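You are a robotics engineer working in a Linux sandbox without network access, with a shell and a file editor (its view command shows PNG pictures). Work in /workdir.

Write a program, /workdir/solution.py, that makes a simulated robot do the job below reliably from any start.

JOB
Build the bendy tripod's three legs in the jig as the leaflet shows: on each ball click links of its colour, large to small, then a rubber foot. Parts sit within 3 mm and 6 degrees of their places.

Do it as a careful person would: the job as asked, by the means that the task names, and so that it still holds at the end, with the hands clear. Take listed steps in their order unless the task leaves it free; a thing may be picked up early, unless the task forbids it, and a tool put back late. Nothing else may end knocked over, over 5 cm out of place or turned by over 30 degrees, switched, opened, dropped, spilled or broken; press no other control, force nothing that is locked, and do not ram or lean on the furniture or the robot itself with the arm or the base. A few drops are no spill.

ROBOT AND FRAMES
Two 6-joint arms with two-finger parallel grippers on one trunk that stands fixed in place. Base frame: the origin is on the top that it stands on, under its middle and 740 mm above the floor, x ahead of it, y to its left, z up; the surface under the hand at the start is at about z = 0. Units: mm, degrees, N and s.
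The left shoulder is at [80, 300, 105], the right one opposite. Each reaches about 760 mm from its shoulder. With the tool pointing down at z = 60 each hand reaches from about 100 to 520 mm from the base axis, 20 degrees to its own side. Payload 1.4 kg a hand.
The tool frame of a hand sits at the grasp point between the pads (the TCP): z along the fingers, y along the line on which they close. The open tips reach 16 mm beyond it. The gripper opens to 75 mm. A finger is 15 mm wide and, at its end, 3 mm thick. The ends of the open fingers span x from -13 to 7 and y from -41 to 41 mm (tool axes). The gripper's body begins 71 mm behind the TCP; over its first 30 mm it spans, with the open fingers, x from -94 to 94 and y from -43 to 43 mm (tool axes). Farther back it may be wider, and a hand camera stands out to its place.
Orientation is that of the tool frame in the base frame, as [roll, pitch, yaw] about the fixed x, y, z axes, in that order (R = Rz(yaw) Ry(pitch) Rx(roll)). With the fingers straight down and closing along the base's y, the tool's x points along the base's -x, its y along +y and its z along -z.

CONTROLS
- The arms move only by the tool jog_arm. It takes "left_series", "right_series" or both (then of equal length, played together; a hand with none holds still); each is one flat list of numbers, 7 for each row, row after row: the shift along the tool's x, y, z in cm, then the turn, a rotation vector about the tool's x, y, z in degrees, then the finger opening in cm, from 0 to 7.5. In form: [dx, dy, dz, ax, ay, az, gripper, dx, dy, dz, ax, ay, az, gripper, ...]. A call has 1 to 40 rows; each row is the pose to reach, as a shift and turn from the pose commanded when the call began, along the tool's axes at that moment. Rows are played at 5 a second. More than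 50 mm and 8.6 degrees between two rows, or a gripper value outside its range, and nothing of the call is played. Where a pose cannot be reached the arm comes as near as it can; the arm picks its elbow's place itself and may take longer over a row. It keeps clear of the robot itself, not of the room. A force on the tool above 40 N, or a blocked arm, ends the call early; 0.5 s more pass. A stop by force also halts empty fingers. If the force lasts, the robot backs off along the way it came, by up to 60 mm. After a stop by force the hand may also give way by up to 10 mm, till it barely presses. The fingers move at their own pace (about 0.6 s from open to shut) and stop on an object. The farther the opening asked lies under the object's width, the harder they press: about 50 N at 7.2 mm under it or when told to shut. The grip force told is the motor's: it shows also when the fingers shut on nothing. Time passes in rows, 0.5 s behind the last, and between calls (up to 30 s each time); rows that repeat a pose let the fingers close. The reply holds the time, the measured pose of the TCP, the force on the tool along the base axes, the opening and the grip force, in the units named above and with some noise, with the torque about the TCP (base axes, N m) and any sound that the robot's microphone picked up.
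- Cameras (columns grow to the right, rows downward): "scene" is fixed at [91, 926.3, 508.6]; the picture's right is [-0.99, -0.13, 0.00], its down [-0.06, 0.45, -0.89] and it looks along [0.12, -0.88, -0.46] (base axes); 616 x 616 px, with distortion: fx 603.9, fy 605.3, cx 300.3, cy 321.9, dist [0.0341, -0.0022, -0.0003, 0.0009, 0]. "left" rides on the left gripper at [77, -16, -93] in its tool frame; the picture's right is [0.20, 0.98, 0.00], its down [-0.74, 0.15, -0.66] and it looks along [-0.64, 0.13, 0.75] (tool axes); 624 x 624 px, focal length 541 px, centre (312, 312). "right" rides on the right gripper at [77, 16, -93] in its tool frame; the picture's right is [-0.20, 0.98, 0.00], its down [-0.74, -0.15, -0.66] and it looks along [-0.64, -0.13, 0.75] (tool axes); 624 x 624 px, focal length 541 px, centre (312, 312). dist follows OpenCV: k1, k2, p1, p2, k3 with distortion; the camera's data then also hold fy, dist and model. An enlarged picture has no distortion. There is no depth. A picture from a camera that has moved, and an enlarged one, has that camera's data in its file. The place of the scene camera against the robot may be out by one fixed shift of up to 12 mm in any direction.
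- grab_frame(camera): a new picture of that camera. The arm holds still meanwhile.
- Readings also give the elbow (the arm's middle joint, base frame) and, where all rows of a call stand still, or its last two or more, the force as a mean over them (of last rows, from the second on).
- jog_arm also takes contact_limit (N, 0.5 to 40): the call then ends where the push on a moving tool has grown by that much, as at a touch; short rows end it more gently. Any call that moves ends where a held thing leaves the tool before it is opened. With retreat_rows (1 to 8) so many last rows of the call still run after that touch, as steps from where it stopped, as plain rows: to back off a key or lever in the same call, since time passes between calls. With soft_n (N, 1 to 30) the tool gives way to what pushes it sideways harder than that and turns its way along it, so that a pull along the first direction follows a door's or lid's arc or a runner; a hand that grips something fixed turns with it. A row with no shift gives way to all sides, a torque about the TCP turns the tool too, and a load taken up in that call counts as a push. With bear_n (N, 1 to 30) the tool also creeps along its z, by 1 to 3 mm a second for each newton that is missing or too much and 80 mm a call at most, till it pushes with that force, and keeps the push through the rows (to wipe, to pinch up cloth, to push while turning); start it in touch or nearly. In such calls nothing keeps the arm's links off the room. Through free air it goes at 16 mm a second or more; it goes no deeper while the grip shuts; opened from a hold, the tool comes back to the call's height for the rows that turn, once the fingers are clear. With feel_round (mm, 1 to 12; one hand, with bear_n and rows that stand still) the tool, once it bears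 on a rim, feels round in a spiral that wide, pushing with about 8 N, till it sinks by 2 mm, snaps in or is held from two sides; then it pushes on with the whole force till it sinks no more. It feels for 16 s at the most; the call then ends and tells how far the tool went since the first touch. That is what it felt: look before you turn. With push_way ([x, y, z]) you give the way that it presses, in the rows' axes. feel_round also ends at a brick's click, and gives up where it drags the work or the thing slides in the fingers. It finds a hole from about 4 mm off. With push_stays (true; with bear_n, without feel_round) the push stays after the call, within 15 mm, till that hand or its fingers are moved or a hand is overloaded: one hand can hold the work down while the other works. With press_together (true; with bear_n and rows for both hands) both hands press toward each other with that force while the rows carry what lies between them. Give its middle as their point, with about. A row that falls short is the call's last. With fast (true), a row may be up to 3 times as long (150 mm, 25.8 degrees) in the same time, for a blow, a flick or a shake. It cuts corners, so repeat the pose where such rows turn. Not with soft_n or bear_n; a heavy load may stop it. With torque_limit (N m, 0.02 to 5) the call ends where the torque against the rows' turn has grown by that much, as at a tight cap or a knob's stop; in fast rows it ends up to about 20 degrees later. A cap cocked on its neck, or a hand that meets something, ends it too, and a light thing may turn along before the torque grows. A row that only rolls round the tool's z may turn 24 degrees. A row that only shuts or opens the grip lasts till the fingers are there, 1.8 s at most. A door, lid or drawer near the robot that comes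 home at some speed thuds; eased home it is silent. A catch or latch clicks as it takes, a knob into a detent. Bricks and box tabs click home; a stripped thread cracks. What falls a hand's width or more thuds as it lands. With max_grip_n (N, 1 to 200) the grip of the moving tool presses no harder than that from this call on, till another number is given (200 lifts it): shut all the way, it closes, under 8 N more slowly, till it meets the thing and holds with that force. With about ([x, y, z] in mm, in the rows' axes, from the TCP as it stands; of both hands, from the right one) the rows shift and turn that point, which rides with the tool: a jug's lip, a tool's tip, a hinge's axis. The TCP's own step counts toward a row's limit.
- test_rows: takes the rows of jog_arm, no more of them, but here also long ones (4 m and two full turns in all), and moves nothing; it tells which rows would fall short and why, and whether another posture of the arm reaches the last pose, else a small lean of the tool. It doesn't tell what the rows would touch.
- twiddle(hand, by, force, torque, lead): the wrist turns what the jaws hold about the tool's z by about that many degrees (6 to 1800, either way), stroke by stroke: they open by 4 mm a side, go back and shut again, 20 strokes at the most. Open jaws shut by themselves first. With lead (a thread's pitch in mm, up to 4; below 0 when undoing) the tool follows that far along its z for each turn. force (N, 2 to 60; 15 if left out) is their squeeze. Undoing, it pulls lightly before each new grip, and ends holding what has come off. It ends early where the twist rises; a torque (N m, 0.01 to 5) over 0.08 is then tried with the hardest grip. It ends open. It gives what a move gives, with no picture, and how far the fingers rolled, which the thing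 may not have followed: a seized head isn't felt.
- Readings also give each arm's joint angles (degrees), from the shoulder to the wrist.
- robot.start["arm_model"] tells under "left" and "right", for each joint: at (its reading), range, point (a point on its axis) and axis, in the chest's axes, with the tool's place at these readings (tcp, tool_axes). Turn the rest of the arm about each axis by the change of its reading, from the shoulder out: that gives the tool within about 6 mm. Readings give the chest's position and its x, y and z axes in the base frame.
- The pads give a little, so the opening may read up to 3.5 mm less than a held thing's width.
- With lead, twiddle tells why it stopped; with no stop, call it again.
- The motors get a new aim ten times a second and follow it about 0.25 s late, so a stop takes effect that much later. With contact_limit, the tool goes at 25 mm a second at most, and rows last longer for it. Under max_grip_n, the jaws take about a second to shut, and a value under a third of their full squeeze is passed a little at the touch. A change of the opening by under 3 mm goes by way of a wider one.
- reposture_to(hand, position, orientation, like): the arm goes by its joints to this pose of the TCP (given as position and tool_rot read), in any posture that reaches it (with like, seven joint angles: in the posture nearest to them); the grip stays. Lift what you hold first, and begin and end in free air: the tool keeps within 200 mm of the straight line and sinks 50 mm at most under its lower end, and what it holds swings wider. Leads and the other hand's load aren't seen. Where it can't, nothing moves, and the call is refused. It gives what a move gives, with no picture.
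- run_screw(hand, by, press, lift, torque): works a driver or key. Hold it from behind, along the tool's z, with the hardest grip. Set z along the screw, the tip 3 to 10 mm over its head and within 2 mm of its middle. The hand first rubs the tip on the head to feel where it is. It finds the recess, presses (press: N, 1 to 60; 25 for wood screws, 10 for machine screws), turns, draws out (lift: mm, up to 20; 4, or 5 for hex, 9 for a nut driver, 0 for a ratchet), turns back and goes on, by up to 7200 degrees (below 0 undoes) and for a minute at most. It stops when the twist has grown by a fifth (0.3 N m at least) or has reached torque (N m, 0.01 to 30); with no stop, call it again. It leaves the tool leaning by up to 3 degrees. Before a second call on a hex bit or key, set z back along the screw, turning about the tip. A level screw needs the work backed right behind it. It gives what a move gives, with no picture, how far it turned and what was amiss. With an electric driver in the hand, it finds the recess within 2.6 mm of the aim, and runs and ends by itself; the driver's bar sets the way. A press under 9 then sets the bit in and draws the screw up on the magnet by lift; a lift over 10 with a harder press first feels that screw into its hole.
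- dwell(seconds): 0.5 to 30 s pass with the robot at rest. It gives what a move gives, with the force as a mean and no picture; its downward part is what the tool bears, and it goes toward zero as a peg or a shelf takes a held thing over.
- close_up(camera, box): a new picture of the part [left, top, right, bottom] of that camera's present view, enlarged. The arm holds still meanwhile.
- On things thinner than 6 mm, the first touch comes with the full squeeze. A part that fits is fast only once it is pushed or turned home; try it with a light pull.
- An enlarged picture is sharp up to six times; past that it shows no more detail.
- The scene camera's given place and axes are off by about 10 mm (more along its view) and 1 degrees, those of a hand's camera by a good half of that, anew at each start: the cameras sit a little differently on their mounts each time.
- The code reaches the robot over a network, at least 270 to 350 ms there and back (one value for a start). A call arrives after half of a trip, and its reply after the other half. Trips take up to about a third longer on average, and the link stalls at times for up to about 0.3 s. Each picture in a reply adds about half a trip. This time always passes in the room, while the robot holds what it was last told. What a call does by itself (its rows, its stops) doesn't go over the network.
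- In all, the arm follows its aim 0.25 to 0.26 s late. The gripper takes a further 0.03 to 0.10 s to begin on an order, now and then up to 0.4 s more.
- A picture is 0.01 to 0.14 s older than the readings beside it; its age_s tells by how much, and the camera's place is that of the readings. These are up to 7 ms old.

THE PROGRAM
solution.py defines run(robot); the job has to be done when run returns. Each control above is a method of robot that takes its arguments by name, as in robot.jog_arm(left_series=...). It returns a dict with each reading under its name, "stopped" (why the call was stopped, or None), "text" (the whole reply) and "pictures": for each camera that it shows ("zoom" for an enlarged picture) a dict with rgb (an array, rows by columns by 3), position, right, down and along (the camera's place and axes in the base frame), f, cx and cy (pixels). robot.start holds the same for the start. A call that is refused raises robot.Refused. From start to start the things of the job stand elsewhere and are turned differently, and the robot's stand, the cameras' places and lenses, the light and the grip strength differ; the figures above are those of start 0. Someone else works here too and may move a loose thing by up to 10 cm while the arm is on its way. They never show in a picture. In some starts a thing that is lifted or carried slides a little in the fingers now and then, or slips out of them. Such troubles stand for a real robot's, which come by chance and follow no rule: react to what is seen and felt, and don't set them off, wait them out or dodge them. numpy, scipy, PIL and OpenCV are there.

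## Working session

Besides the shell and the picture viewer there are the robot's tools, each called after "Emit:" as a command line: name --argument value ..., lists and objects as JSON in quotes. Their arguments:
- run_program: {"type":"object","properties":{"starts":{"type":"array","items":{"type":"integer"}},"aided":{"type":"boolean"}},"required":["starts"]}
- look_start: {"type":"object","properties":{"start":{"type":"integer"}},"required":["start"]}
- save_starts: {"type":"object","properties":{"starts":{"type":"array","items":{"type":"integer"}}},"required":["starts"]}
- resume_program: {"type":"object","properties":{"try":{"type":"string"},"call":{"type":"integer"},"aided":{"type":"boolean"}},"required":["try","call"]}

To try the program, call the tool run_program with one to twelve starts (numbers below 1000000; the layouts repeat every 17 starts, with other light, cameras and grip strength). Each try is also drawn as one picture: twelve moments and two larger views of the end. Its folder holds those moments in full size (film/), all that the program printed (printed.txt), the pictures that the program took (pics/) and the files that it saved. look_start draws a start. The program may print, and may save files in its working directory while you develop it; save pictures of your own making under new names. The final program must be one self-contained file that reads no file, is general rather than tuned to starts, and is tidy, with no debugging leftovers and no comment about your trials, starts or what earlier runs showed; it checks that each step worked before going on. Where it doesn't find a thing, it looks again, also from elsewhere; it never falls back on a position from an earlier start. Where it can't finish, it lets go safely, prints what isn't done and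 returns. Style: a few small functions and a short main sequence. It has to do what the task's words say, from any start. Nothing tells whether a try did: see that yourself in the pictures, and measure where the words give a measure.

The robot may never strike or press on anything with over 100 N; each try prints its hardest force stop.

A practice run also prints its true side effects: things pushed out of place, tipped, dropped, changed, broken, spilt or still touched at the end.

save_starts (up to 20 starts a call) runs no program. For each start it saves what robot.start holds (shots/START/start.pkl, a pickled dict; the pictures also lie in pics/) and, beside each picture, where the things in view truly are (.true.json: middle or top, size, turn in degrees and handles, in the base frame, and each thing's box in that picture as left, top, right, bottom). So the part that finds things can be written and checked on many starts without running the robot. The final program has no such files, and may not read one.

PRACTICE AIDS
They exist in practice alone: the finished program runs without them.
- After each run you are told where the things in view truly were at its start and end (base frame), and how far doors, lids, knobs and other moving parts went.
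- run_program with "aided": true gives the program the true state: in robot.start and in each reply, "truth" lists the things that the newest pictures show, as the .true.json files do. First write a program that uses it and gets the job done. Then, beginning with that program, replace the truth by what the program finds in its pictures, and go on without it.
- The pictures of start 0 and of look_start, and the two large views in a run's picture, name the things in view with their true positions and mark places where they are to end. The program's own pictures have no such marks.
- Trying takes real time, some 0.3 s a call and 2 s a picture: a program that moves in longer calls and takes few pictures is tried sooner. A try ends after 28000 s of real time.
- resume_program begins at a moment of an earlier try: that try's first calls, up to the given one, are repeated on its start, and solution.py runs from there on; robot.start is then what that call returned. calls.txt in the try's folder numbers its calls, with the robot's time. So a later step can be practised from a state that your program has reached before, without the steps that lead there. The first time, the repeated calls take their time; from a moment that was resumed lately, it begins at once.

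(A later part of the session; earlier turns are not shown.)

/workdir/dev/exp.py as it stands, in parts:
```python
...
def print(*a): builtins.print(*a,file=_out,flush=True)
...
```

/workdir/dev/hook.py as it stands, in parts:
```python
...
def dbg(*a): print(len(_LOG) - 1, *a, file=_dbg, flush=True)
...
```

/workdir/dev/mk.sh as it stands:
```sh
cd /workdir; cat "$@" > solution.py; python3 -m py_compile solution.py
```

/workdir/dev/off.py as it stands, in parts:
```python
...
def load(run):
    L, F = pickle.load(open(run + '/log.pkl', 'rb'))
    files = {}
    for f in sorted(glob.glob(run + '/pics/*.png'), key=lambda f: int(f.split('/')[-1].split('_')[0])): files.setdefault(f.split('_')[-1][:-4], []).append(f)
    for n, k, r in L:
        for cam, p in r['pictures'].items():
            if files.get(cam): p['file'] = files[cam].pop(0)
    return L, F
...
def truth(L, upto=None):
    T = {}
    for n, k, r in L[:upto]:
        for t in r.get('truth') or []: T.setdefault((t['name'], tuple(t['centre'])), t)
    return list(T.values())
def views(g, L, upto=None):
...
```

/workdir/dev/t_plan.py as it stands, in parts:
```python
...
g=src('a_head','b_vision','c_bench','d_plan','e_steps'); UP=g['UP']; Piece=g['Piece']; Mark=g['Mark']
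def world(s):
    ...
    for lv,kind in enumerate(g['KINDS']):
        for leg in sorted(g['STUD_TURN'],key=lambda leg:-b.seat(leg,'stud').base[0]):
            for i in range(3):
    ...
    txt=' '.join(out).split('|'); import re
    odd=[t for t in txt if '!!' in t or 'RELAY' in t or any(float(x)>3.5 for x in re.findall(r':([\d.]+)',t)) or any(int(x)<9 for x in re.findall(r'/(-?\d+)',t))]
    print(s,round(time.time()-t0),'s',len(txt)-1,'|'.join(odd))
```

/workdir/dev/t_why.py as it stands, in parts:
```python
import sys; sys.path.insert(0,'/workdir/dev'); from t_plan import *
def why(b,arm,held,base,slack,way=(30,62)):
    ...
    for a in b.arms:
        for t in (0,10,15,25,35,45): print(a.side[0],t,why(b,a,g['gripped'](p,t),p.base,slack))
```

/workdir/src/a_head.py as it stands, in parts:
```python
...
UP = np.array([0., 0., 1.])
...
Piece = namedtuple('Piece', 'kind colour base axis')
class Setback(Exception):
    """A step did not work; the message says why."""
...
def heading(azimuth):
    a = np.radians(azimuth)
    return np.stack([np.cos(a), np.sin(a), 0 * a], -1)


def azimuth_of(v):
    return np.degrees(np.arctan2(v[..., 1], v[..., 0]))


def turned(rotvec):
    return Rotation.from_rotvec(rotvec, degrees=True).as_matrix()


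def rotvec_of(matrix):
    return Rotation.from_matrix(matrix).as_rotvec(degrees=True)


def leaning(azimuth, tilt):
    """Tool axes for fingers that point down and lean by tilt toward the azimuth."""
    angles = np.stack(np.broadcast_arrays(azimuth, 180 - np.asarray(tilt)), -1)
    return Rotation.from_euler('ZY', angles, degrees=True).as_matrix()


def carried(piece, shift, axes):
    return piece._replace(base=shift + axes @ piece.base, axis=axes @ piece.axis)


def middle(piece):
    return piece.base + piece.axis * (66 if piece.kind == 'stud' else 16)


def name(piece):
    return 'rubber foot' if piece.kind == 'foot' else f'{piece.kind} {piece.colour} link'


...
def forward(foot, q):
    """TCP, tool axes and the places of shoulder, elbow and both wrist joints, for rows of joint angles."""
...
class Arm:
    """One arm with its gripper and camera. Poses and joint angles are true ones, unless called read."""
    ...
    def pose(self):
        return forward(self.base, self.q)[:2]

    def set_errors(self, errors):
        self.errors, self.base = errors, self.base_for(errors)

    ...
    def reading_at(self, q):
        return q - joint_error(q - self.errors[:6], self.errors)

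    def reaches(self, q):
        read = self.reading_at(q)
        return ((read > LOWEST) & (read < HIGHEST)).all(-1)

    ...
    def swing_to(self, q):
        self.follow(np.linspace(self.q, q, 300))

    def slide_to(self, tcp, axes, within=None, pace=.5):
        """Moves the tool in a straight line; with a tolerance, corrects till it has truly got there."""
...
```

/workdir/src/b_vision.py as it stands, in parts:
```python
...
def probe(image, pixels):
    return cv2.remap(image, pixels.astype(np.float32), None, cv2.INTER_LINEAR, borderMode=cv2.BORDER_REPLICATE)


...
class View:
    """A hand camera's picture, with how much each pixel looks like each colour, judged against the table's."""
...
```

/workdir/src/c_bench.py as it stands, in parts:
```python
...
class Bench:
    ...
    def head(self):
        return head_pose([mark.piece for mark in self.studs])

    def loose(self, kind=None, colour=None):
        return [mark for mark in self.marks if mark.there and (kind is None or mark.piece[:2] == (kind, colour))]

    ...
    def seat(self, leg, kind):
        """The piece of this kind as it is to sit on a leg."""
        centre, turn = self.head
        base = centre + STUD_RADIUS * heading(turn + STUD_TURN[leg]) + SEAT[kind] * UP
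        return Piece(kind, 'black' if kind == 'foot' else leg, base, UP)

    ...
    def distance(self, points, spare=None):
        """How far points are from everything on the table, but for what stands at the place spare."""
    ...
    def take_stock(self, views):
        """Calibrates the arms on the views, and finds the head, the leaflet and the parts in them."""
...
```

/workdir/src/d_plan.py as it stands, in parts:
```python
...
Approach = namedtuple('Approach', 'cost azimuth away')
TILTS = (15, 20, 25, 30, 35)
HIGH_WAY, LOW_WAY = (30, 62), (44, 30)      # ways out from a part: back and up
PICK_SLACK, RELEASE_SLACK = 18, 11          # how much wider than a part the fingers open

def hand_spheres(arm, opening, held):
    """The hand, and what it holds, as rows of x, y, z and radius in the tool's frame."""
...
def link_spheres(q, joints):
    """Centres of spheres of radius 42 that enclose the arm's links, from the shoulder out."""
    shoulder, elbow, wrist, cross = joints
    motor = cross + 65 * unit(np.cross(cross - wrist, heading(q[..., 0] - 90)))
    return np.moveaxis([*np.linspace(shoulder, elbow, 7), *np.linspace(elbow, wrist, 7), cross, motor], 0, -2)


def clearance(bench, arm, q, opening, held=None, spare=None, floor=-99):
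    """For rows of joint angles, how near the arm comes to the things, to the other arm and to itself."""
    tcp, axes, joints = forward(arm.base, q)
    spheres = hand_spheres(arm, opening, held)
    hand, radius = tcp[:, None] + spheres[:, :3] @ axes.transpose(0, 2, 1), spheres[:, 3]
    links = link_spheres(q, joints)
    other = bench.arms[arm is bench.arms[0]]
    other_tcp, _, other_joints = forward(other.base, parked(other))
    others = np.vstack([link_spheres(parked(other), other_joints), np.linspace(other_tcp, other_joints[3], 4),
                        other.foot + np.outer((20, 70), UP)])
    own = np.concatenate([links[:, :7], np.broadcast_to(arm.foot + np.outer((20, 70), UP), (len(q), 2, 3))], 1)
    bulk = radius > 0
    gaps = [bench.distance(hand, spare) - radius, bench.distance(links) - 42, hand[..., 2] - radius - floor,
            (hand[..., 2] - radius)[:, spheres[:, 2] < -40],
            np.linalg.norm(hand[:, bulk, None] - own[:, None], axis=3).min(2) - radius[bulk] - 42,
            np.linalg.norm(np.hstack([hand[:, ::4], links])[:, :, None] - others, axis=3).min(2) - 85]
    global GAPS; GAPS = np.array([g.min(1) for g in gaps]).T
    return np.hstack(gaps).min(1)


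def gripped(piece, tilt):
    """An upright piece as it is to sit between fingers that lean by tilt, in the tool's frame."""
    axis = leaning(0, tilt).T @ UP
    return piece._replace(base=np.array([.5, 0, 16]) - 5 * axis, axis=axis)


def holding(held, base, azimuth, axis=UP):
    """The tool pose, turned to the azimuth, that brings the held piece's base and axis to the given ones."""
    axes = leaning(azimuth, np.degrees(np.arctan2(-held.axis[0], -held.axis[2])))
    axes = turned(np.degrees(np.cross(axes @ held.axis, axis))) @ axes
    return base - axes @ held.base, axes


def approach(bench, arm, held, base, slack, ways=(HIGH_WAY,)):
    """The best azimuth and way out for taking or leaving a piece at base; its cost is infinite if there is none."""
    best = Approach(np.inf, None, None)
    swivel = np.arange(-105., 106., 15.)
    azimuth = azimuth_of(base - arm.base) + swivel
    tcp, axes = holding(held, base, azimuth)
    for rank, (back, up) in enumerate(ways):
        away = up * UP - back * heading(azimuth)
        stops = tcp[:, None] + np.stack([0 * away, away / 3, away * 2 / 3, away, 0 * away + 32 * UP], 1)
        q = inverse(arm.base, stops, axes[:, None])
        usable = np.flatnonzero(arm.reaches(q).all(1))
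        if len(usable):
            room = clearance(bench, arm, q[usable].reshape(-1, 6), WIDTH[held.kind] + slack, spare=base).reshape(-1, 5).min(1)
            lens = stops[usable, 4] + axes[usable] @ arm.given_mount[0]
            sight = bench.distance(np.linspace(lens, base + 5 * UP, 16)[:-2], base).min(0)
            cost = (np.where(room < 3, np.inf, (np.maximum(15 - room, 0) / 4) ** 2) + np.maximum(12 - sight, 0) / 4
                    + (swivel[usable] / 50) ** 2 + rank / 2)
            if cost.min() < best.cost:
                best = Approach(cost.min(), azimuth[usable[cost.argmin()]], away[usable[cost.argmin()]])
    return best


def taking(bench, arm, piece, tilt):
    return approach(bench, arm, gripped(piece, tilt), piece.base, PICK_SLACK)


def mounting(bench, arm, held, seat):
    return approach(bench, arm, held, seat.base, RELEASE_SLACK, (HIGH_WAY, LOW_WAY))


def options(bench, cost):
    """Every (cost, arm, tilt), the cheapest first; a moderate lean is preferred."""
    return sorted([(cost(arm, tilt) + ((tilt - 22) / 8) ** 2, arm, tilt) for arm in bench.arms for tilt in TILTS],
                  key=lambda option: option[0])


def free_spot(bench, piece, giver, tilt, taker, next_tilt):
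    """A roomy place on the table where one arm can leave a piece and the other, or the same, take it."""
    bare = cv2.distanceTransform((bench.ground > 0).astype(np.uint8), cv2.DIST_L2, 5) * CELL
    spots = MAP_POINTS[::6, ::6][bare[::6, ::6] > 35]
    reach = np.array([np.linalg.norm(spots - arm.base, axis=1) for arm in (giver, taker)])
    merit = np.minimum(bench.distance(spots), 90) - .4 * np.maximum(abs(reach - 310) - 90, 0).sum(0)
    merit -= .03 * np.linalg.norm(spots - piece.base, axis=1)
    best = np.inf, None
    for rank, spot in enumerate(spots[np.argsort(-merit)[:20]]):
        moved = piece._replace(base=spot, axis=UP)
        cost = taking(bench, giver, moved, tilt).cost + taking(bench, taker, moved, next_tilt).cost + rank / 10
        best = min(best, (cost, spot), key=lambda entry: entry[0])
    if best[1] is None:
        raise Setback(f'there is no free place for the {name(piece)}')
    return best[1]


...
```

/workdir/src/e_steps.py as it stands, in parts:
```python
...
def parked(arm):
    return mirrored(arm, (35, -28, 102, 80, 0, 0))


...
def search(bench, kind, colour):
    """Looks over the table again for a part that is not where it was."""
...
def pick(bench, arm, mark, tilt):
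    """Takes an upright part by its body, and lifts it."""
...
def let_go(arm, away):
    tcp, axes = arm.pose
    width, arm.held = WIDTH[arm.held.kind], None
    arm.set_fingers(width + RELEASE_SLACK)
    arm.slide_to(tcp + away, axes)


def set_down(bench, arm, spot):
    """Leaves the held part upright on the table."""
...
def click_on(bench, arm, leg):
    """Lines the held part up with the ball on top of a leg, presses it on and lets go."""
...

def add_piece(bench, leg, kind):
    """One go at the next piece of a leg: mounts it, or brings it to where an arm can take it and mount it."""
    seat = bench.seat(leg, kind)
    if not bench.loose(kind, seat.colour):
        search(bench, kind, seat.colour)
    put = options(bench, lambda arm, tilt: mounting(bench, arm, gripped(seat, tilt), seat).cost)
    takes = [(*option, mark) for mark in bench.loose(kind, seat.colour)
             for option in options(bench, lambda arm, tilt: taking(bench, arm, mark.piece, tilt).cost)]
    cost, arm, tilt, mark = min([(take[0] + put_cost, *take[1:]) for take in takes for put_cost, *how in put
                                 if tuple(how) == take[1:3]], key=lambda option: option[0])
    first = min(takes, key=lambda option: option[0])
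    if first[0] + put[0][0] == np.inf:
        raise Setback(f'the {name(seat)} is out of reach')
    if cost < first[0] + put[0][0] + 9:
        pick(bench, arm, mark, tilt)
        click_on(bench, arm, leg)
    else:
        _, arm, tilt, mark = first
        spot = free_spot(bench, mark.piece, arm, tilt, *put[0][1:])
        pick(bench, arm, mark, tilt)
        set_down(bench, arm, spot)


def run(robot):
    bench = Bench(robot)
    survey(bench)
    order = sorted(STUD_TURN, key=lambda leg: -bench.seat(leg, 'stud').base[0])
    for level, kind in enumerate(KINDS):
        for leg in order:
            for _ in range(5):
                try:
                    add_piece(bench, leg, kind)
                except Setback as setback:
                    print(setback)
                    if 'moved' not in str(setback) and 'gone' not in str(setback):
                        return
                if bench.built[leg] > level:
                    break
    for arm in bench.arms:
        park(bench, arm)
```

```bash
cd /workdir && export OMP_NUM_THREADS=1 && cat > dev/t_probe.py <<'E'
import sys; sys.path.insert(0,'/workdir/dev'); from t_plan import *
import re
P=pickle.load(open('runs/014_start1/probe.pkl','rb')); b=world(1); a=b.arms[0]; a.set_errors(np.zeros(19))
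seen=set(); last=None
for r,tilt,sw,tcp,axes,t in P:
    q=g['inverse'](a.foot,np.array([tcp+45*UP,tcp]),axes[None])
    g['clearance'](b,a,q,50); s=g['GAPS'].min(0)[4]
    key=re.sub(r'[-\d.]+','#',t)
    if key not in seen: seen.add(key); print('\n>>',t[:600])
    if (r,tilt)!=last: print('\n',r,tilt,end=': '); last=r,tilt
    print(f"{sw}:{s:.0f}{'' if a.reaches(q).all() else 'J'}{'X' if 'itself' in t or 'robot' in t else 'x' if 'short' in t else '.'}",end=' ')
E
python3 dev/t_probe.py; python3 -c "
import pickle;d=pickle.load(open('shots/1/start.pkl','rb'));print([j['range'] for j in d['arm_model']['left']['joints']] if 'joints' in d['arm_model']['left'] else d['arm_model']['left'])"
```

```text
>> left hand would fall short: row 2, 3 (row 2: the arm would meet the robot's body; short by 40.0 mm and 0.0 degrees; no clear posture reaches the last pose from here)

 80 -25: -90:-4X -60:-16X 
>> left hand would fall short: row 1, 2, 3 (row 1: joint 4 at its end (1 is at the shoulder); short by 56.0 mm and 20.0 degrees; no clear posture reaches the last pose from here)
-30:-33x 
>> left hand would fall short: row 1, 2, 3 (row 1: joint 4 at its end (1 is at the shoulder); short by 77.0 mm and 17.0 degrees; no clear posture reaches the last pose from here; it does with the tool turned by [9.0, 12.0, 0.0] degrees about the base axes)
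0:-26x 
>> left hand would fall short: row 1 (row 1: joint 4 at its end (1 is at the shoulder); short by 71.0 mm and 9.0 degrees; another posture of the arm reaches the last pose)
30:-3x 
>> left hand would fall short: row 2 (row 2: the arm would meet the robot's body; short by 16.0 mm and 0.0 degrees; another posture of the arm reaches the last pose)
60:20X 90:-4X 
 80 -12: -90:-17X -60:-6X -30:-40X 
>> left hand would fall short: row 2, 3 (row 2: the arm would meet the robot's body; short by 29.0 mm and 0.0 degrees; no clear posture reaches the last pose from here; it does with the tool turned by [17.0, 25.0, 0.0] degrees about the base axes)
0:-40X 
>> left hand would fall short: row 3 (row 3: the arm would meet the robot's body; short by 13.0 mm and 0.0 degrees; no clear posture reaches the last pose from here; it does with the tool turned by [1.0, 15.0, 0.0] degrees about the base axes)
30:-5X 60:1X 90:-17X 
 80 0: -90:-22X -60:-15X -30:-30X 0:-36X 30:-3X 60:-15X 90:-22X 
 80 20: -90:-24X -60:-34X -30:-30X 0:-35X 30:-30X 60:-34X 90:-24X 
 100 -25: -90:11X -60:-1X -30:-17x 0:-11x 30:11x 
>> every row is in reach
60:35. 90:11X 
 100 -12: -90:1X -60:6X -30:-28X 0:-29X 30:6. 
>> left hand would fall short: row 2, 3 (row 2: the arm would meet the robot's body; short by 6.0 mm and 0.0 degrees; another posture of the arm reaches the last pose)
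60:20X 90:1X 
 100 0: -90:-3X -60:4X -30:-24X 0:-33X 30:4X 60:4X 90:-3X 
 100 20: -90:-4X -60:-14X -30:-22X 0:-41X 30:-13X 60:-14X 90:-4X 
 125 -25: -90:33X -60:19. -30:4x 
>> left hand would fall short: row 1, 2 (row 1: joint 4 at its end (1 is at the shoulder); short by 77.0 mm and 17.0 degrees; another posture of the arm reaches the last pose)
0:9x 30:30x 60:55. 90:33. 
 125 -12: -90:25X -60:23. -30:-10X 0:-10X 30:21. 60:43. 90:25X 
 125 0: -90:21X -60:27X -30:-19X 0:-29X 30:15. 60:28. 90:21X 
 125 20: -90:21X -60:10X -30:-18X 0:-42X 30:6X 60:10X 90:21X 
 150 -25: -90:55. -60:40. -30:23x 0:26x 30:48x 60:75. 90:55. 
 150 -12: -90:49. -60:41. -30:10. 0:9. 30:39. 60:67. 90:49. 
 150 0: -90:46. -60:42. -30:-3X 0:-11X 30:30. 60:53. 90:46. 
 150 20: -90:45. -60:35. -30:-11X 0:-36X 30:20. 60:35. 90:45. 
 180 -25: -90:84. -60:63. -30:41x 0:40x 30:64x 60:97. 90:84. 
 180 -12: -90:78. -60:64. -30:35. 0:34. 30:62. 60:96. 90:78. 
 180 0: -90:76. -60:64. -30:22. 0:16. 30:52. 60:83. 90:76. 
 180 20: -90:75. -60:65. -30:4. 0:-18X 30:38. 60:65. 90:75. {'at': [0.35, 25.83, 0.0, 76.55, 79.17, 89.81, 0.45], 'range': [[-148.0, 173.0], [-88.0, 118.0], [0.0, 0.0], [2.0, 175.0], [-88.0, 88.0], [2.0, 178.0], [-118.0, 118.0]], 'point': [[60.0, 300.0, -40.9], [80.0, 299.9, 0.0], [80.0, 299.9, 0.0], [195.0, 299.2, 237.7], [447.2, 297.6, 243.7], [484.7, 297.4, 168.6], [444.2, 297.6, 134.4]], 'axis': [[0.0, 0.0, -1.0], [0.006, 1.0, 0.0], [0.0, 0.0, 0.0], [0.006, 1.0, 0.0], [0.006, 1.0, 0.0], [0.9996, -0.006, -0.0272], [0.0272, 0.0031, 0.9996]], 'slides': [False, False, False, False, False, False, False], 'tcp': [396.7, 297.1, 4.7], 'tool_axes': [[-0.9996, -0.0019, 0.0272], [-0.0019, 1.0, -0.0031], [-0.0272, -0.0031, -0.9996]]}
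```

```bash
cd /workdir && export OMP_NUM_THREADS=1 && cat > dev/t_probe2.py <<'E'
import sys; sys.path.insert(0,'/workdir/dev'); from t_plan import *
import itertools
P=pickle.load(open('runs/014_start1/probe.pkl','rb')); b=world(1); a=b.arms[0]; a.set_errors(np.zeros(19))
D=[]
for r,tilt,sw,tcp,axes,t in P:
    if 'row 1' in t: continue
    q=g['inverse'](a.foot,np.array([tcp+45*UP,tcp]),axes[None]); T,A,J=g['forward'](a.foot,q); L=g['link_spheres'](q,J)
    own=np.concatenate([L[:,:7],np.broadcast_to(a.foot+np.outer((20,70),UP),(2,2,3))],1)
    own=np.einsum('nki,nij->nkj',own-T[:,None],A).reshape(-1,3); D.append((own,'short' in t,(r,tilt,sw)))
bad=np.array([d[1] for d in D]); O=np.array([d[0] for d in D])
def dist(c): return np.linalg.norm(O-np.array(c),axis=2).min(1)
cam=dist((89,-18,-105)); res=[]
for c in itertools.product(range(-60,21,10),(0,),range(-130,1,10)):
    d=dist(c)
    for rc in range(56,84,2):
        rest=bad&(cam>=rc); R=d[rest].max()+1 if rest.any() else 0
        res.append((((d<R)|(cam<rc))[~bad].sum(),R,rc,c))
res.sort(); print(len(D),bad.sum()); print(*res[:12],sep='\n')
_,R,rc,c=res[0]; d=dist(c)
print([(x[2],round(d[i]-R),round(cam[i]-rc),x[1]) for i,x in enumerate(D) if x[2][0]==100])
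E
python3 dev/t_probe2.py
```

```text
125 70
(np.int64(2), np.float64(125.60925284850475), 62, (-30, 0, -80))
(np.int64(2), np.float64(125.60925284850475), 64, (-30, 0, -80))
(np.int64(3), np.float64(124.56793841647642), 62, (-30, 0, -70))
(np.int64(3), np.float64(124.56793841647642), 64, (-30, 0, -70))
(np.int64(3), np.float64(124.90096633368775), 60, (-30, 0, -70))
(np.int64(3), np.float64(125.60925284850475), 66, (-30, 0, -80))
(np.int64(4), np.float64(113.43771417652277), 60, (-10, 0, -40))
(np.int64(4), np.float64(113.43771417652277), 62, (-10, 0, -40))
(np.int64(4), np.float64(113.43771417652277), 64, (-10, 0, -40))
(np.int64(4), np.float64(113.84770962498513), 60, (-10, 0, -30))
(np.int64(4), np.float64(113.84770962498513), 62, (-10, 0, -30))
(np.int64(4), np.float64(113.84770962498513), 64, (-10, 0, -30))
[((100, -25, -90), -22, 22, True), ((100, -25, -60), 3, -2, True), ((100, -25, 60), 3, 34, False), ((100, -25, 90), -22, 55, True), ((100, -12, -90), -32, 40, True), ((100, -12, -60), -13, 5, True), ((100, -12, -30), 0, -29, True), ((100, -12, 0), 5, -30, True), ((100, -12, 30), 0, 5, False), ((100, -12, 60), -13, 40, True), ((100, -12, 90), -32, 70, True), ((100, 0, -90), -41, 56, True), ((100, 0, -60), -27, 17, True), ((100, 0, -30), -18, -25, True), ((100, 0, 0), -15, -34, True), ((100, 0, 30), -18, 6, True), ((100, 0, 60), -27, 46, True), ((100, 0, 90), -41, 78, True), ((100, 20, -90), -45, 75, True), ((100, 20, -60), -47, 35, True), ((100, 20, -30), -49, -13, True), ((100, 20, 0), -50, -42, True), ((100, 20, 30), -49, 17, True), ((100, 20, 60), -47, 57, True), ((100, 20, 90), -45, 95, True)]
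```

```bash
cd /workdir && export OMP_NUM_THREADS=1 && python3 - <<'E'
s=open('src/d_plan.py').read()
s=s.replace("""TILTS = (15, 20, 25, 30, 35)
HIGH_WAY, LOW_WAY = (30, 62), (44, 30)      # ways out from a part: back and up
""","""TILTS = (-35, -25, -12, 0, 12, 17, 22, 27, 32, 37)
""")
s=s.replace("""    bulk = radius > 0
""","""    bulk = tcp[:, None] + np.array([(-30, 0, -80), (89, -18 * arm.sign, -105)]) @ axes.transpose(0, 2, 1)
""")
s=s.replace("np.linalg.norm(hand[:, bulk, None] - own[:, None], axis=3).min(2) - radius[bulk] - 42,","np.linalg.norm(bulk[:, :, None] - own[:, None], axis=3).min(2) - (124, 62),")
s=s.replace("def approach(bench, arm, held, base, slack, ways=(HIGH_WAY,)):","def approach(bench, arm, held, base, slack):")
s=s.replace("""    for rank, (back, up) in enumerate(ways):
        away = up * UP - back * heading(azimuth)
""","""    for rank, away in enumerate((-68 * axes[:, :, 2], 30 * UP - 44 * heading(azimuth))[:1 + (base[2] > 100)]):
""")
s=s.replace("RELEASE_SLACK, (HIGH_WAY, LOW_WAY))","RELEASE_SLACK)")
s=s.replace("((tilt - 22) / 8) ** 2","abs(tilt - 22) / 12")
open('src/d_plan.py','w').write(s)
s=open('dev/t_plan.py').read()
s=s.replace("key=lambda leg:-b.seat(leg,'stud').base[0]","key=lambda leg:-min(np.linalg.norm(b.seat(leg,'stud').base-a.base) for a in b.arms)")
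s=s.replace("float(x)>3.5","float(x)>6")
open('dev/t_plan.py','w').write(s)
E
(python3 dev/t_plan.py 0 1 2 3 4 5 6 7 8 > /tmp/a.txt &  python3 dev/t_plan.py 9 10 11 12 13 14 15 16 > /tmp/b.txt; wait); cat /tmp/a.txt /tmp/b.txt
```

```text
0 24 s 10 !!the large orange link is out of reach |lt R27 30:0.6 v0/28 >0:6.1 v1/12 |fb L-12 30:1.0 v1/21 RELAY[284. 332.] 
1 29 s 13 fb L0 30:0.4 v0/31 RELAY[140.  92.] 
2 30 s 13 st R0 -30:0.4 v0/31 RELAY[140. -76.] 
3 33 s 13 fb L0 30:0.7 v0/26 RELAY[212. 476.] |fb L-12 30:0.4 v1/20 RELAY[284. 284.] 
4 25 s 11 fb L22 0:0.0 v1/25 >0:0.5 v1/15 !!the rubber foot is out of reach
5 32 s 12 
6 27 s 10 fb R27 -45:2.3 v1/7 >0:0.1 v2/8
7 31 s 12 st R0 -75:4.6 v1/14 RELAY[140.  68.] 
8 24 s 11 
9 21 s 9 
10 24 s 11 
11 22 s 11 fb L0 30:0.4 v1/25 RELAY[260. 404.] 
12 24 s 11 
13 24 s 12 
14 28 s 11 
15 28 s 12 
16 32 s 12 
```

```bash
cd /workdir && cat > dev/e7.py <<'E'


def run(robot):
    import pickle
    L, R = Arm(robot, 'left'), Arm(robot, 'right'); out = []
    for arm in (L, R):
        arm.set_errors(np.zeros(19))
        arm.slide_to(arm.foot + 180 * heading(arm.q[0]) + 225 * UP, leaning(arm.q[0], 22), pace=1)
        arm.swing_to(np.array((35, -28, 102, 80, 0, 0.)) * (arm.sign, 1, 1, 1, 1, 1))
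    def test(arm, poses):
        tcp0, now = arm.read_pose; rows = []
        for p, axes in poses: rows += [float(v) for v in (*((p - tcp0) @ now / 10), *rotvec_of(now.T @ axes), 4.2)]
        try: return robot.test_rows(**{arm.side + '_series': rows})['text']
        except robot.Refused as e: return 'REF ' + str(e)
    for base in (np.array((134, 287, 0.)), np.array((141, 243, 0.))):
        az0 = azimuth_of(base - L.foot)
        for tilt in (-35, -25, -12, 0):
            for sw in (30, 45, 60, 75):
                for side in (0, 15, 30):
                    tcp, axes = holding(gripped(Piece('foot', 'x', base, UP), tilt), base, az0 + sw)
                    axes = turned(-side * heading(az0 + sw)) @ axes
                    if (axes[:, 2] @ heading(az0)) > (leaning(az0 + sw, tilt)[:, 2] @ heading(az0)): axes = turned(2 * side * heading(az0 + sw)) @ axes
                    out.append(('L', base[0], tilt, sw, side, tcp, axes, test(L, [(L.foot + 250 * heading(az0) + 60 * UP, axes), (tcp - 40 * axes[:, 2], axes), (tcp, axes)])))
    L.swing_to(np.array((100, -10, 102, 70, 0, 0.)))
    for base in (np.array((134, 287, 0.)), np.array((141, 243, 0.))):
        for tilt in (30, 38, 46):
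            for az in (60, 80, 100, 120, 140):
                tcp, axes = holding(gripped(Piece('foot', 'x', base, UP), tilt), base, az)
                out.append(('R', base[0], tilt, az, 0, tcp, axes, test(R, [(np.array((250, 0, 150.)), leaning(60, 30)), (tcp - 60 * axes[:, 2], axes), (tcp, axes)])))
    pickle.dump(out, open('probe.pkl', 'wb'))
    robot.grab_frame(camera='scene')
E
sh dev/mk.sh src/a_head.py src/b_vision.py src/c_bench.py src/d_plan.py dev/e7.py
```

```text
(no output)
```

Emit:
run_program --starts '[4]' --aided true

```text
start 4: the program ran to its end; ended at 49 s after 132 calls; force stops 0; side effects: none; picture: runs/015_start4/film.png
truly, at the start (base frame, mm): large orange link middle [117.0, 157.0, 27.0], turned -179.0 degrees; medium orange link middle [283.0, -313.0, 25.0], turned -69.0 degrees; small orange link middle [415.0, 186.0, 22.0], turned -169.0 degrees; rubber foot middle [213.0, -83.0, 15.0], turned -81.0 degrees; large teal link middle [412.0, -197.0, 27.0], turned 10.0 degrees; medium teal link middle [320.0, 415.0, 25.0], turned 39.0 degrees; small teal link middle [451.0, 23.0, 22.0], turned 46.0 degrees; rubber foot middle [317.0, 477.0, 15.0], turned 29.0 degrees; large white link middle [366.0, 36.0, 27.0], turned 30.0 degrees; medium white link middle [420.0, -44.0, 25.0], turned -108.0 degrees; small white link middle [229.0, -273.0, 22.0], turned 67.0 degrees; rubber foot middle [134.0, 287.0, 15.0], turned -69.0 degrees; leaflet middle [591.0, 178.0, 133.0], turned -88.0 degrees; bendy tripod head middle [279.0, 80.0, 46.0], turned -90.0 degrees
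truly, at the end (base frame, mm): medium orange link middle [283.0, -313.0, 25.0], turned -69.0 degrees; small orange link middle [415.0, 186.0, 22.0], turned -169.0 degrees; rubber foot middle [213.0, -83.0, 15.0], turned -81.0 degrees; large teal link middle [412.0, -197.0, 27.0], turned 10.0 degrees; medium teal link middle [320.0, 415.0, 25.0], turned 39.0 degrees; small teal link middle [451.0, 23.0, 22.0], turned 46.0 degrees; rubber foot middle [317.0, 477.0, 15.0], turned 29.0 degrees; large white link middle [366.0, 36.0, 27.0], turned 30.0 degrees; medium white link middle [420.0, -44.0, 25.0], turned -108.0 degrees; small white link middle [229.0, -273.0, 22.0], turned 67.0 degrees
```

```bash
cd /workdir && python3 - <<'E'
import pickle,re
P=pickle.load(open('runs/015_start4/probe.pkl','rb')); last=None
for a,x,tilt,sw,side,tcp,axes,t in P:
    if (a,x,tilt)!=last: print('\n',a,x,tilt,end=': '); last=a,x,tilt
    m=re.search(r'row ([\d, ]+) \(row \d: (.*?); short by ([\d.]+)',t)
    print(f"{sw}/{side}:"+('ok' if not m else f"r{m[1].replace(', ','')}{m[2][:7].replace(' ','') if 'joint' in m[2] else m[2][-4:]}{float(m[3]):.0f}"),end=' ')
E
```

```text
 L 134.0 -35: 30/0:r1joint48 30/15:r1joint458 30/30:r12joint4112 45/0:ok 45/15:r1joint447 45/30:r12joint4122 60/0:ok 60/15:ok 60/30:r12joint4136 75/0:r3body11 75/15:r3body8 75/30:r123joint4134 
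 L 134.0 -25: 30/0:ok 30/15:ok 30/30:r1joint456 45/0:ok 45/15:ok 45/30:r12joint469 60/0:ok 60/15:ok 60/30:r1joint480 75/0:r23body17 75/15:r3body40 75/30:r13joint479 
 L 134.0 -12: 30/0:r3body22 30/15:ok 30/30:ok 45/0:ok 45/15:ok 45/30:r1joint45 60/0:r23body20 60/15:r23body7 60/30:r13joint418 75/0:r23body38 75/15:r23body18 75/30:r13joint419 
 L 134.0 0: 30/0:r23body8 30/15:r3body38 30/30:ok 45/0:r23body23 45/15:r23body14 45/30:r3body39 60/0:r23body43 60/15:r23body22 60/30:r23body4 75/0:r23body52 75/15:r23body27 75/30:r23body5 
 L 141.0 -35: 30/0:r1joint47 30/15:r1joint465 30/30:r12joint4161 45/0:ok 45/15:r1joint446 45/30:r12joint4188 60/0:ok 60/15:ok 60/30:r12joint4199 75/0:ok 75/15:ok 75/30:r12joint4208 
 L 141.0 -25: 30/0:ok 30/15:ok 30/30:r12joint465 45/0:ok 45/15:ok 45/30:r12joint498 60/0:ok 60/15:ok 60/30:r12joint4131 75/0:ok 75/15:ok 75/30:r1joint4163 
 L 141.0 -12: 30/0:ok 30/15:ok 30/30:ok 45/0:ok 45/15:ok 45/30:ok 60/0:ok 60/15:ok 60/30:r1joint421 75/0:r23body15 75/15:r3body21 75/30:r1joint421 
 L 141.0 0: 30/0:r3body6 30/15:ok 30/30:ok 45/0:r3body21 45/15:ok 45/30:ok 60/0:r23body19 60/15:r3body36 60/30:ok 75/0:r23body29 75/15:r3body40 75/30:ok 
 R 134.0 30: 60/0:r23 arm55 80/0:r23 arm33 100/0:r23 arm23 120/0:r23ture3 140/0:r23ture39 
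 R 134.0 38: 60/0:r23 arm34 80/0:r23body23 100/0:r23body15 120/0:r3 arm25 140/0:r23ture16 
 R 134.0 46: 60/0:r23body41 80/0:r23body38 100/0:r23body14 120/0:r3body16 140/0:ok 
 R 141.0 30: 60/0:r23 arm6 80/0:r23body5 100/0:r3body53 120/0:r3body23 140/0:r3body6 
 R 141.0 38: 60/0:r23body22 80/0:r23body11 100/0:r3body46 120/0:r3body15 140/0:ok 
 R 141.0 46: 60/0:r23body28 80/0:r23body11 100/0:r3body36 120/0:r3body8 140/0:ok 
```

View /workdir/shots/4/pics/000_scene.png

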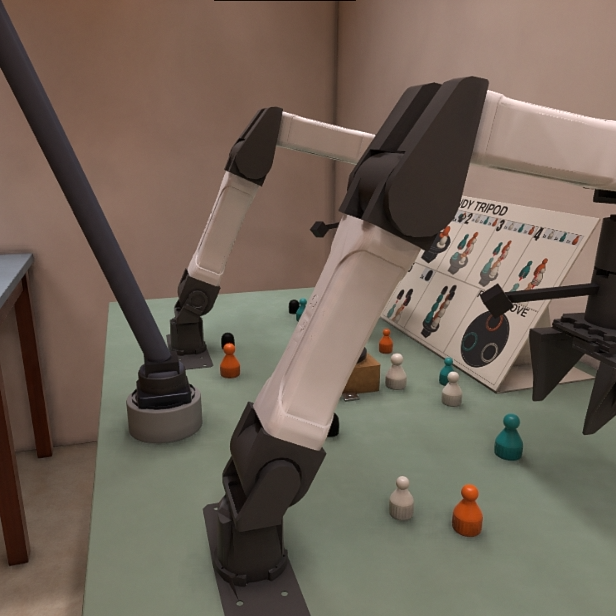

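```bash
cd /workdir && export OMP_NUM_THREADS=1 && cat > dev/t_probe3.py <<'E'
import sys; sys.path.insert(0,'/workdir/dev'); from t_plan import *
import itertools
b=world(1); a=b.arms[0]; a.set_errors(np.zeros(19)); D=[]
def add(ps,axes,bad,key):
    q=g['inverse'](a.foot,np.array(ps),axes[None]); T,A,J=g['forward'](a.foot,q); L=g['link_spheres'](q,J)
    own=np.concatenate([L[:,:7],np.broadcast_to(a.foot+np.outer((20,70),UP),(2,2,3))],1)
    D.append((np.einsum('nki,nij->nkj',own-T[:,None],A),bad,key))
for r,tilt,sw,tcp,axes,t in pickle.load(open('runs/014_start1/probe.pkl','rb')):
    if 'row 1' not in t: add([tcp+45*UP,tcp],axes,'short' in t,(r,tilt,sw))
for s,x,tilt,sw,side,tcp,axes,t in pickle.load(open('runs/015_start4/probe.pkl','rb')):
    if s=='L' and 'joint' not in t and side==0: add([tcp-40*axes[:,2],tcp],axes,'short' in t,(x,tilt,sw))
bad=np.array([d[1] for d in D]); O=np.array([d[0] for d in D])
def dist(c,k=slice(None)): return np.linalg.norm(O[:,:,k]-np.array(c),axis=3).min((1,2))
print([(x[2],round(dist((-30,0,-80))[i]-124),round(dist((89,-18,-105))[i]-62),int(x[1])) for i,x in enumerate(D) if x[2][0] in(134,141)])
res=[]
C=[(c,dist(c)) for c in itertools.product(range(-60,21,10),(0,),range(-130,1,10))]
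for cc in itertools.product((60,70,80,90),(-20,-10),(-90,-100,-110,-120)):
  cam=dist(cc)
  for c,d in C:
    for rc in range(40,84,3):
        rest=bad&(cam>=rc); R=d[rest].max()+1 if rest.any() else 0
        res.append((int(((d<R)|(cam<rc))[~bad].sum()),round(R),rc,c,cc))
res.sort(); print(len(D),bad.sum()); print(*res[:12],sep='\n')
E
python3 dev/t_probe3.py | sed 's/np.float64//g'; python3 dev/t_why.py 4 134 287 | head -2; sed -i 's/for t in (0,10,15,25,35,45)/for t in (-35,-25,-12)/' dev/t_why.py;  sed -i 's/away=up\*UP-back\*g\[.heading.\](az)/away=-68*axes[:,:,2]/' dev/t_why.py; python3 dev/t_why.py 4 134 287 | head -3;  python3 dev/t_why.py 0 141 243 | head -3
```

```text
[(((134.0), -35, 45), 5, 7, 0), (((134.0), -35, 60), -3, 13, 0), (((134.0), -35, 75), -13, 19, 1), (((134.0), -25, 30), -3, -7, 0), (((134.0), -25, 45), -8, 4, 0), (((134.0), -25, 60), -16, 15, 0), (((134.0), -25, 75), -26, 25, 1), (((134.0), -12, 30), -22, -8, 1), (((134.0), -12, 45), -27, 9, 0), (((134.0), -12, 60), -34, 24, 1), (((134.0), -12, 75), -42, 38, 1), (((134.0), 0, 30), -41, 0, 1), (((134.0), 0, 45), -45, 19, 1), (((134.0), 0, 60), -50, 37, 1), (((134.0), 0, 75), -56, 52, 1), (((141.0), -35, 45), 27, 26, 0), (((141.0), -35, 60), 17, 33, 0), (((141.0), -35, 75), 5, 39, 0), (((141.0), -25, 30), 20, 9, 0), (((141.0), -25, 45), 14, 21, 0), (((141.0), -25, 60), 5, 33, 0), (((141.0), -25, 75), -7, 44, 0), (((141.0), -12, 30), 1, 4, 0), (((141.0), -12, 45), -4, 22, 0), (((141.0), -12, 60), -12, 40, 0), (((141.0), -12, 75), -21, 56, 1), (((141.0), 0, 30), -18, 5, 1), (((141.0), 0, 45), -21, 26, 1), (((141.0), 0, 60), -27, 45, 1), (((141.0), 0, 75), -33, 63, 1)]
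155 84
(6, 132, 76, (-60, 0, -40), (60, -20, -90))
(6, 133, 76, (-60, 0, -50), (60, -20, -90))
(7, 127, 76, (-50, 0, -40), (60, -20, -90))
(7, 128, 76, (-50, 0, -50), (60, -20, -90))
(7, 132, 79, (-60, 0, -40), (60, -20, -100))
(7, 132, 82, (-60, 0, -40), (60, -20, -110))
(7, 133, 79, (-60, 0, -50), (60, -20, -100))
(7, 133, 82, (-60, 0, -50), (60, -20, -110))
(8, 123, 76, (-40, 0, -50), (60, -20, -90))
(8, 124, 76, (-40, 0, -60), (60, -20, -90))
(8, 127, 79, (-50, 0, -40), (60, -20, -100))
(8, 127, 82, (-50, 0, -40), (60, -20, -110))
l 0 -105:J[4] -90:s-63 -75:s-59 -60:s-55 -45:s-51 -30:s-50 -15:s-52 0:s-48 15:s-49 30:s-50 45:s-51 60:s-55 75:s-59 90:s-63 105:J[4]
l 10 -105:J[4 6] -90:J[4] -75:J[4] -60:J[4] -45:s-63 -30:s-62 -15:s-62 0:s-62 15:s-62 30:s-62 45:s-63 60:J[4] 75:J[4] 90:J[4] 105:J[4 6]
l -35 -105:s-48 -90:s-33 -75:s-20 -60:s-22 -45:s-25 -30:s-25 -15:s-22 0:s-17 15:s-9 30:s-1 45:s-0 60:s-9 75:s-20 90:s-33 105:s-48
l -25 -105:s-55 -90:s-41 -75:s-30 -60:s-20 -45:s-31 -30:s-38 -15:s-38 0:s-30 15:s-19 30:s-7 45:s-11 60:s-19 75:s-30 90:s-41 105:s-55
l -12 -105:s-63 -90:s-52 -75:s-42 -60:s-34 -45:s-27 -30:s-43 -15:s-55 0:s-42 15:s-25 30:s-22 45:s-27 60:s-34 75:s-42 90:s-52 105:s-63
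l -35 -105:s-32 -90:s-16 -75:s-1 -60:h-4 -45:s-6 -30:s-8 -15:h-14 0:h-14 15:h-22 30:h-14 45:h-11 60:h0 75:s-1 90:s-16 105:s-32
l -25 -105:s-38 -90:s-23 -75:s-9 -60:s-3 -45:s-13 -30:s-19 -15:s-19 0:h-14 15:h-14 30:h-14 45:h-5 60:h0 75:s-9 90:s-23 105:s-38
l -12 -105:s-43 -90:s-32 -75:s-21 -60:s-12 -45:s-14 -30:s-30 -15:s-38 0:s-30 15:s-14 30:h-1 45:s-4 60:s-12 75:s-21 90:s-32 105:s-43
```

```bash
cd /workdir && export OMP_NUM_THREADS=1 && python3 - <<'E'
s=open('src/d_plan.py').read()
a=s.index('def clearance('); b=s.index('def gripped(')
s=s[:a]+'''def own_clearance(arm, q):
    """How much farther than the robot insists on its hand and camera stay from its own foot and upper arm."""
    read = arm.reading_at(q)
    tcp, axes, joints = forward(arm.foot, read)
    bulk = tcp[:, None] + np.array([(-50, 0, -45), (60, -20 * arm.sign, -90)]) @ axes.transpose(0, 2, 1)
    own = np.hstack([link_spheres(read, joints)[:, :7], np.broadcast_to(arm.foot + np.outer((20, 70), UP), (len(q), 2, 3))])
    return np.linalg.norm(bulk[:, :, None] - own[:, None], axis=3).min(2) - (119, 69)


def clearance(bench, arm, q, opening, held=None, spare=None, floor=-99):
    """For rows of joint angles, how near the arm comes to the things, to the other, parked arm and to itself."""
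    tcp, axes, joints = forward(arm.base, q)
    spheres = hand_spheres(arm, opening, held)
    hand, radius = tcp[:, None] + spheres[:, :3] @ axes.transpose(0, 2, 1), spheres[:, 3]
    links, height = link_spheres(q, joints), hand[..., 2] - radius
    other = bench.arms[arm is bench.arms[0]]
    other_tcp, _, other_joints = forward(other.base, parked(other))
    others = np.vstack([link_spheres(parked(other), other_joints), np.linspace(other_tcp, other_joints[3], 4),
                        other.foot + np.outer((20, 70), UP)])
    gaps = [bench.distance(hand, spare) - radius, bench.distance(links) - 42, height - floor,
            height[:, spheres[:, 2] < -40], own_clearance(arm, q),
            np.linalg.norm(np.hstack([hand[:, ::4], links])[:, :, None] - others, axis=3).min(2) - 85]
    global GAPS; GAPS = np.array([g.min(1) for g in gaps]).T
    return np.hstack(gaps).min(1)


'''+s[b:]
s=s.replace("np.arange(-105., 106., 15.)","np.arange(-105., 106., 7.5)")
s=s.replace("stops = tcp[:, None] + np.stack([0 * away, away / 3, away * 2 / 3, away, 0 * away + 32 * UP], 1)",
"stops = tcp[:, None] + np.stack([0 * away, away / 4, away / 2, away, 0 * away + (32 if base[2] > 50 else 20) * UP], 1)")
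a=s.index('def options('); b=s.index('def free_spot(')
s=s[:a]+'''def ways_to_take(bench, marks):
    """The cost of taking each marked part with each arm and tilt; a moderate lean is preferred."""
    return {(mark, arm, tilt): taking(bench, arm, mark.piece, tilt).cost + abs(tilt - 22) / 12
            for mark in marks for arm in bench.arms for tilt in TILTS}


'''+s[b:]
open('src/d_plan.py','w').write(s)
s=open('src/e_steps.py').read()
a=s.index('def add_piece('); b=s.index('def run(')
s=s[:a]+'''def add_piece(bench, leg, kind):
    """One go at the next piece of a leg: mounts it, or moves it or what stands in its way to a better place."""
    seat = bench.seat(leg, kind)
    if not bench.loose(kind, seat.colour):
        search(bench, kind, seat.colour)
    wanted = bench.loose(kind, seat.colour)
    puts = {(arm, tilt): mounting(bench, arm, gripped(seat, tilt), seat).cost for arm in bench.arms for tilt in TILTS}
    takes = ways_to_take(bench, wanted)
    mark, arm, tilt = way = min(takes, key=lambda way: takes[way] + puts[way[1:]])
    if takes[way] + puts[arm, tilt] < min(takes.values()) + min(puts.values()) + 9:
        pick(bench, arm, mark, tilt)
        click_on(bench, arm, leg)
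        return
    if min(takes.values()) == np.inf:
        takes |= ways_to_take(bench, [mark for mark in bench.loose()
                                      if 0 < np.linalg.norm(mark.piece.base - wanted[0].piece.base) < 130])
    if min(takes.values()) + min(puts.values()) == np.inf:
        raise Setback(f'the {name(seat)} is out of reach')
    mark, arm, tilt = min(takes, key=takes.get)
    spot = free_spot(bench, mark.piece, arm, tilt, *min(puts, key=puts.get))
    pick(bench, arm, mark, tilt)
    set_down(bench, arm, spot)


'''+s[b:]
s=s.replace("key=lambda leg: -bench.seat(leg, 'stud').base[0])","key=lambda leg: -min(np.linalg.norm(bench.seat(leg, 'stud').base - arm.base) for arm in bench.arms))")
open('src/e_steps.py','w').write(s)
E
(python3 dev/t_plan.py 0 1 2 3 > /tmp/a.txt &  python3 dev/t_plan.py 4 6 7 11 > /tmp/b.txt; wait); cat /tmp/a.txt /tmp/b.txt
```

```text
0 40 s 11 lo L0 38:8.8 v0/9 >0:0.0 v0/11 |lt R27 30:0.6 v0/28 >0:6.1 v1/12 |fb L0 45:0.8 v1/18 RELAY[284. 332.] 
1 49 s 12 fb L27 -68:7.6 v0/6 >-7:0.0 v1/9
2 47 s 12 
3 51 s 13 fb L12 38:0.6 v0/16 RELAY[212. 476.] |fb L0 38:0.6 v1/26 RELAY[284. 284.] 
4 45 s 13 fb L-35 52:1.7 v1/30 RELAY[284. 284.] 
6 36 s 10 
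7 46 s 12 st R-12 -82:3.1 v0/22 RELAY[140. -28.] 
11 33 s 10 
```

```bash
cd /workdir && cat >> dev/hook.py <<'E'
def _truth():
    for n, k, r in _LOG[::-1]:
        if r.get('truth') is not None and n in ('grab_frame', 'start'): return r['truth']
    return []
def _near(piece):
    c = [t for t in _truth() if t['name'] == name(piece)]
    return min(c, key=lambda t: np.linalg.norm(np.array(t['centre']) - middle(piece))) if c else None
_tag = [None]
def _wrap(n, before=None, after=None, tag=False):
    if n not in globals(): return
    f = globals()[n]
    def w(*a, **k):
        if before: before(*a, **k)
        old = _tag[0]
        if tag: _tag[0] = n
        try: r = f(*a, **k)
        except Setback as e: dbg('  SETBACK in', n, e); raise
        finally: _tag[0] = old
        if after: after(r, *a, **k)
        return r
    globals()[n] = w
_vi = View.__init__
def _init(s, *a): _vi(s, *a); s.index = len(_LOG) - 1
View.__init__ = _init
_last = [None]
def _fit_after(r, view, *a, **k):
    _last[0] = r
    if _tag[0]: _FITS.append((_tag[0], view.index, view.place, view.axes, [tuple(p) for p in r.pieces], r.support, r.shown))
_wrap('fit', after=_fit_after)
def _sup(): return ' '.join(f'{s:.2f}/{h:.2f}' for s, h in zip(_last[0].support, _last[0].shown))
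def _m(r, *a, **k):
    p = _last[0].pieces[0]; t = _near(p)
    dbg('  measure', r is not None, p.base, _sup(), t and p.base[:2] - t['centre'][:2])
_wrap('measure', after=_m, tag=True)
def _mh(r, arm, *a, **k):
    h = arm.held; w = carried(h, *arm.pose); t = _near(w)
    dbg('  held', h.base, f'tilt {np.degrees(np.arctan2(-h.axis[0], -h.axis[2])):.1f} side {np.degrees(h.axis[1]):.1f}', _sup(), 'w', round(arm.width, 1), 'world', w.base, np.degrees(w.axis[:2]), t and (t['centre'], t.get('tilt')))
_wrap('measure_held', after=_mh, tag=True)
def _ml(r, *a, **k):
    dbg('  legs', _sup(), _last[0].pieces[0].base, np.degrees(_last[0].pieces[0].axis[:2]), [(t['centre'], t.get('tilt')) for t in map(_near, [p for p in _last[0].pieces if p.kind != 'stud']) if t][-3:])
_wrap('measure_legs', after=_ml, tag=True)
_wrap('pick', before=lambda b, arm, mark, tilt, *a, **k: dbg('PICK', name(mark.piece), mark.piece.base, arm.side, tilt, 'clock', [r['clock'] for _, _, r in _LOG if 'clock' in r][-1]))
_wrap('click_on', before=lambda b, arm, leg: dbg('CLICK', leg))
_wrap('set_down', before=lambda b, arm, spot, *a: dbg('DOWN', spot))
_wrap('search', before=lambda *a: dbg('SEARCH', a[1:]))
_wrap('survey', after=lambda r, b: dbg('survey', b.head, b.leaflet, len(b.marks), *[a.errors for a in b.arms]))
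_pi = [0]
def _pb(arm, tcp, *a): _pi[0] = len(_LOG); dbg('  press from', arm.pose[0] - tcp)
def _pa(r, arm, tcp, *a):
    J = [x[2] for x in _LOG[_pi[0] - 8:] if x[0] == 'jog_arm']; J = J[-(len(_LOG) - _pi[0]) - 1:]; s = arm.side
    dbg('  press', r, 'end', arm.pose[0] - tcp, 'z', np.array([j[s + '_position'][2] - J[0][s + '_position'][2] for j in J[1:]]), 'fz', np.array([j[s + '_wrist_force'][2] for j in J]).round().astype(int))
_wrap('press', before=_pb, after=_pa)
E
sh dev/mk.sh src/a_head.py src/b_vision.py src/c_bench.py src/d_plan.py src/e_steps.py dev/hook.py; cat > dev/all.sh <<'E'
cd /workdir; sh dev/mk.sh src/[a-z]_*.py dev/hook.py
E
cat > dev/t_stock.py <<'E'
import sys; sys.path.insert(0,'/workdir/dev'); from off import *
g=src('a_head','b_vision','c_bench')
for run in sys.argv[1:]:
    L,_=load(run); n=[i for i,x in enumerate(L) if x[0]=='grab_frame'][25]+1; T=truth(L,n); t0=time.time(); arms,V=views(g,L,n)
    b=g['Bench'](types.SimpleNamespace(start=L[0][2])); b.arms=arms; b.take_stock(V); out=[]
    for m in b.marks:
        p=m.piece; c=[np.array(t['centre'][:2]) for t in T if t['name']==g['name'](p)]
        out.append(f"{p.kind[0]}{p.colour[0]}{len(m.sightings)}:{min(np.linalg.norm(p.base[:2]-x) for x in c) if c else -1:.0f}")
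    h=[t for t in T if 'head' in t['name']]; l=[t for t in T if 'leaf' in t['name']]
    print(run,round(time.time()-t0),'s',len(b.marks),' '.join(out))
    if h and l: print('   head',b.head[0][:2]-h[0]['centre'][:2],round(b.head[1]-h[0]['yaw']-90,1),[len(m.sightings) for m in b.studs],'leaf',(b.leaflet[0]-np.array(l[0]['centre'])+96.5*g['heading'](l[0]['yaw']+90))[:2],b.leaflet[1]-l[0]['yaw']-90)
E
export OMP_NUM_THREADS=1; (python3 dev/t_stock.py runs/013_start0 runs/013_start3 > /tmp/a.txt 2>&1 &  python3 dev/t_stock.py runs/013_start7 runs/013_start14 runs/012_start15 > /tmp/b.txt 2>&1; wait); cat /tmp/a.txt /tmp/b.txt
```

```text
runs/013_start0 31 s 12 fb12:6 so8:7 mo8:5 sw9:6 mw9:4 fb7:5 mt7:6 lt7:6 st7:6 fb4:3 lw5:8 lo4:4
   head [-3.3 -0.6] -0.5 [4, 6, 8] leaf [-8.6 -0.1] -1.0
runs/013_start3 31 s 12 mo10:3 st9:3 lt9:2 so7:3 fb7:4 mw8:2 sw7:3 lw7:4 fb4:5 lo4:6 fb3:3 mt1:6
   head [-1.6  0.9] 0.4 [5, 4, 8] leaf [2.1 8.4] -1.0
runs/013_start7 32 s 12 fb9:4 fb9:3 mo9:3 lw11:3 so8:5 lt8:5 lo8:5 mt8:4 sw9:4 st8:5 fb6:4 mw5:4
   head [-3.3 -1.1] -0.2 [3, 9, 9] leaf [-3.5 -2.3] 1.0
runs/013_start14 31 s 12 st10:5 lt9:5 fb8:1 fb8:1 sw9:3 fb7:6 mt7:5 mw7:6 mo6:3 lo5:5 so5:9 lw4:7
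   head [-1.8 -2.6] 0.0 [3, 7, 9] leaf [ 0.3 -7.7] 0.0
runs/012_start15 28 s 12 lt11:3 mo11:4 fb10:3 st9:3 lo8:5 so8:4 mw8:2 lw7:4 fb5:8 sw5:4 fb4:6 mt4:6
   head [-3.9 -0.2] -0.2 [3, 7, 9] leaf [-2.   0.6] 0.0
```

```bash
cd /workdir && sh dev/all.sh
```

```text
(no output)
```

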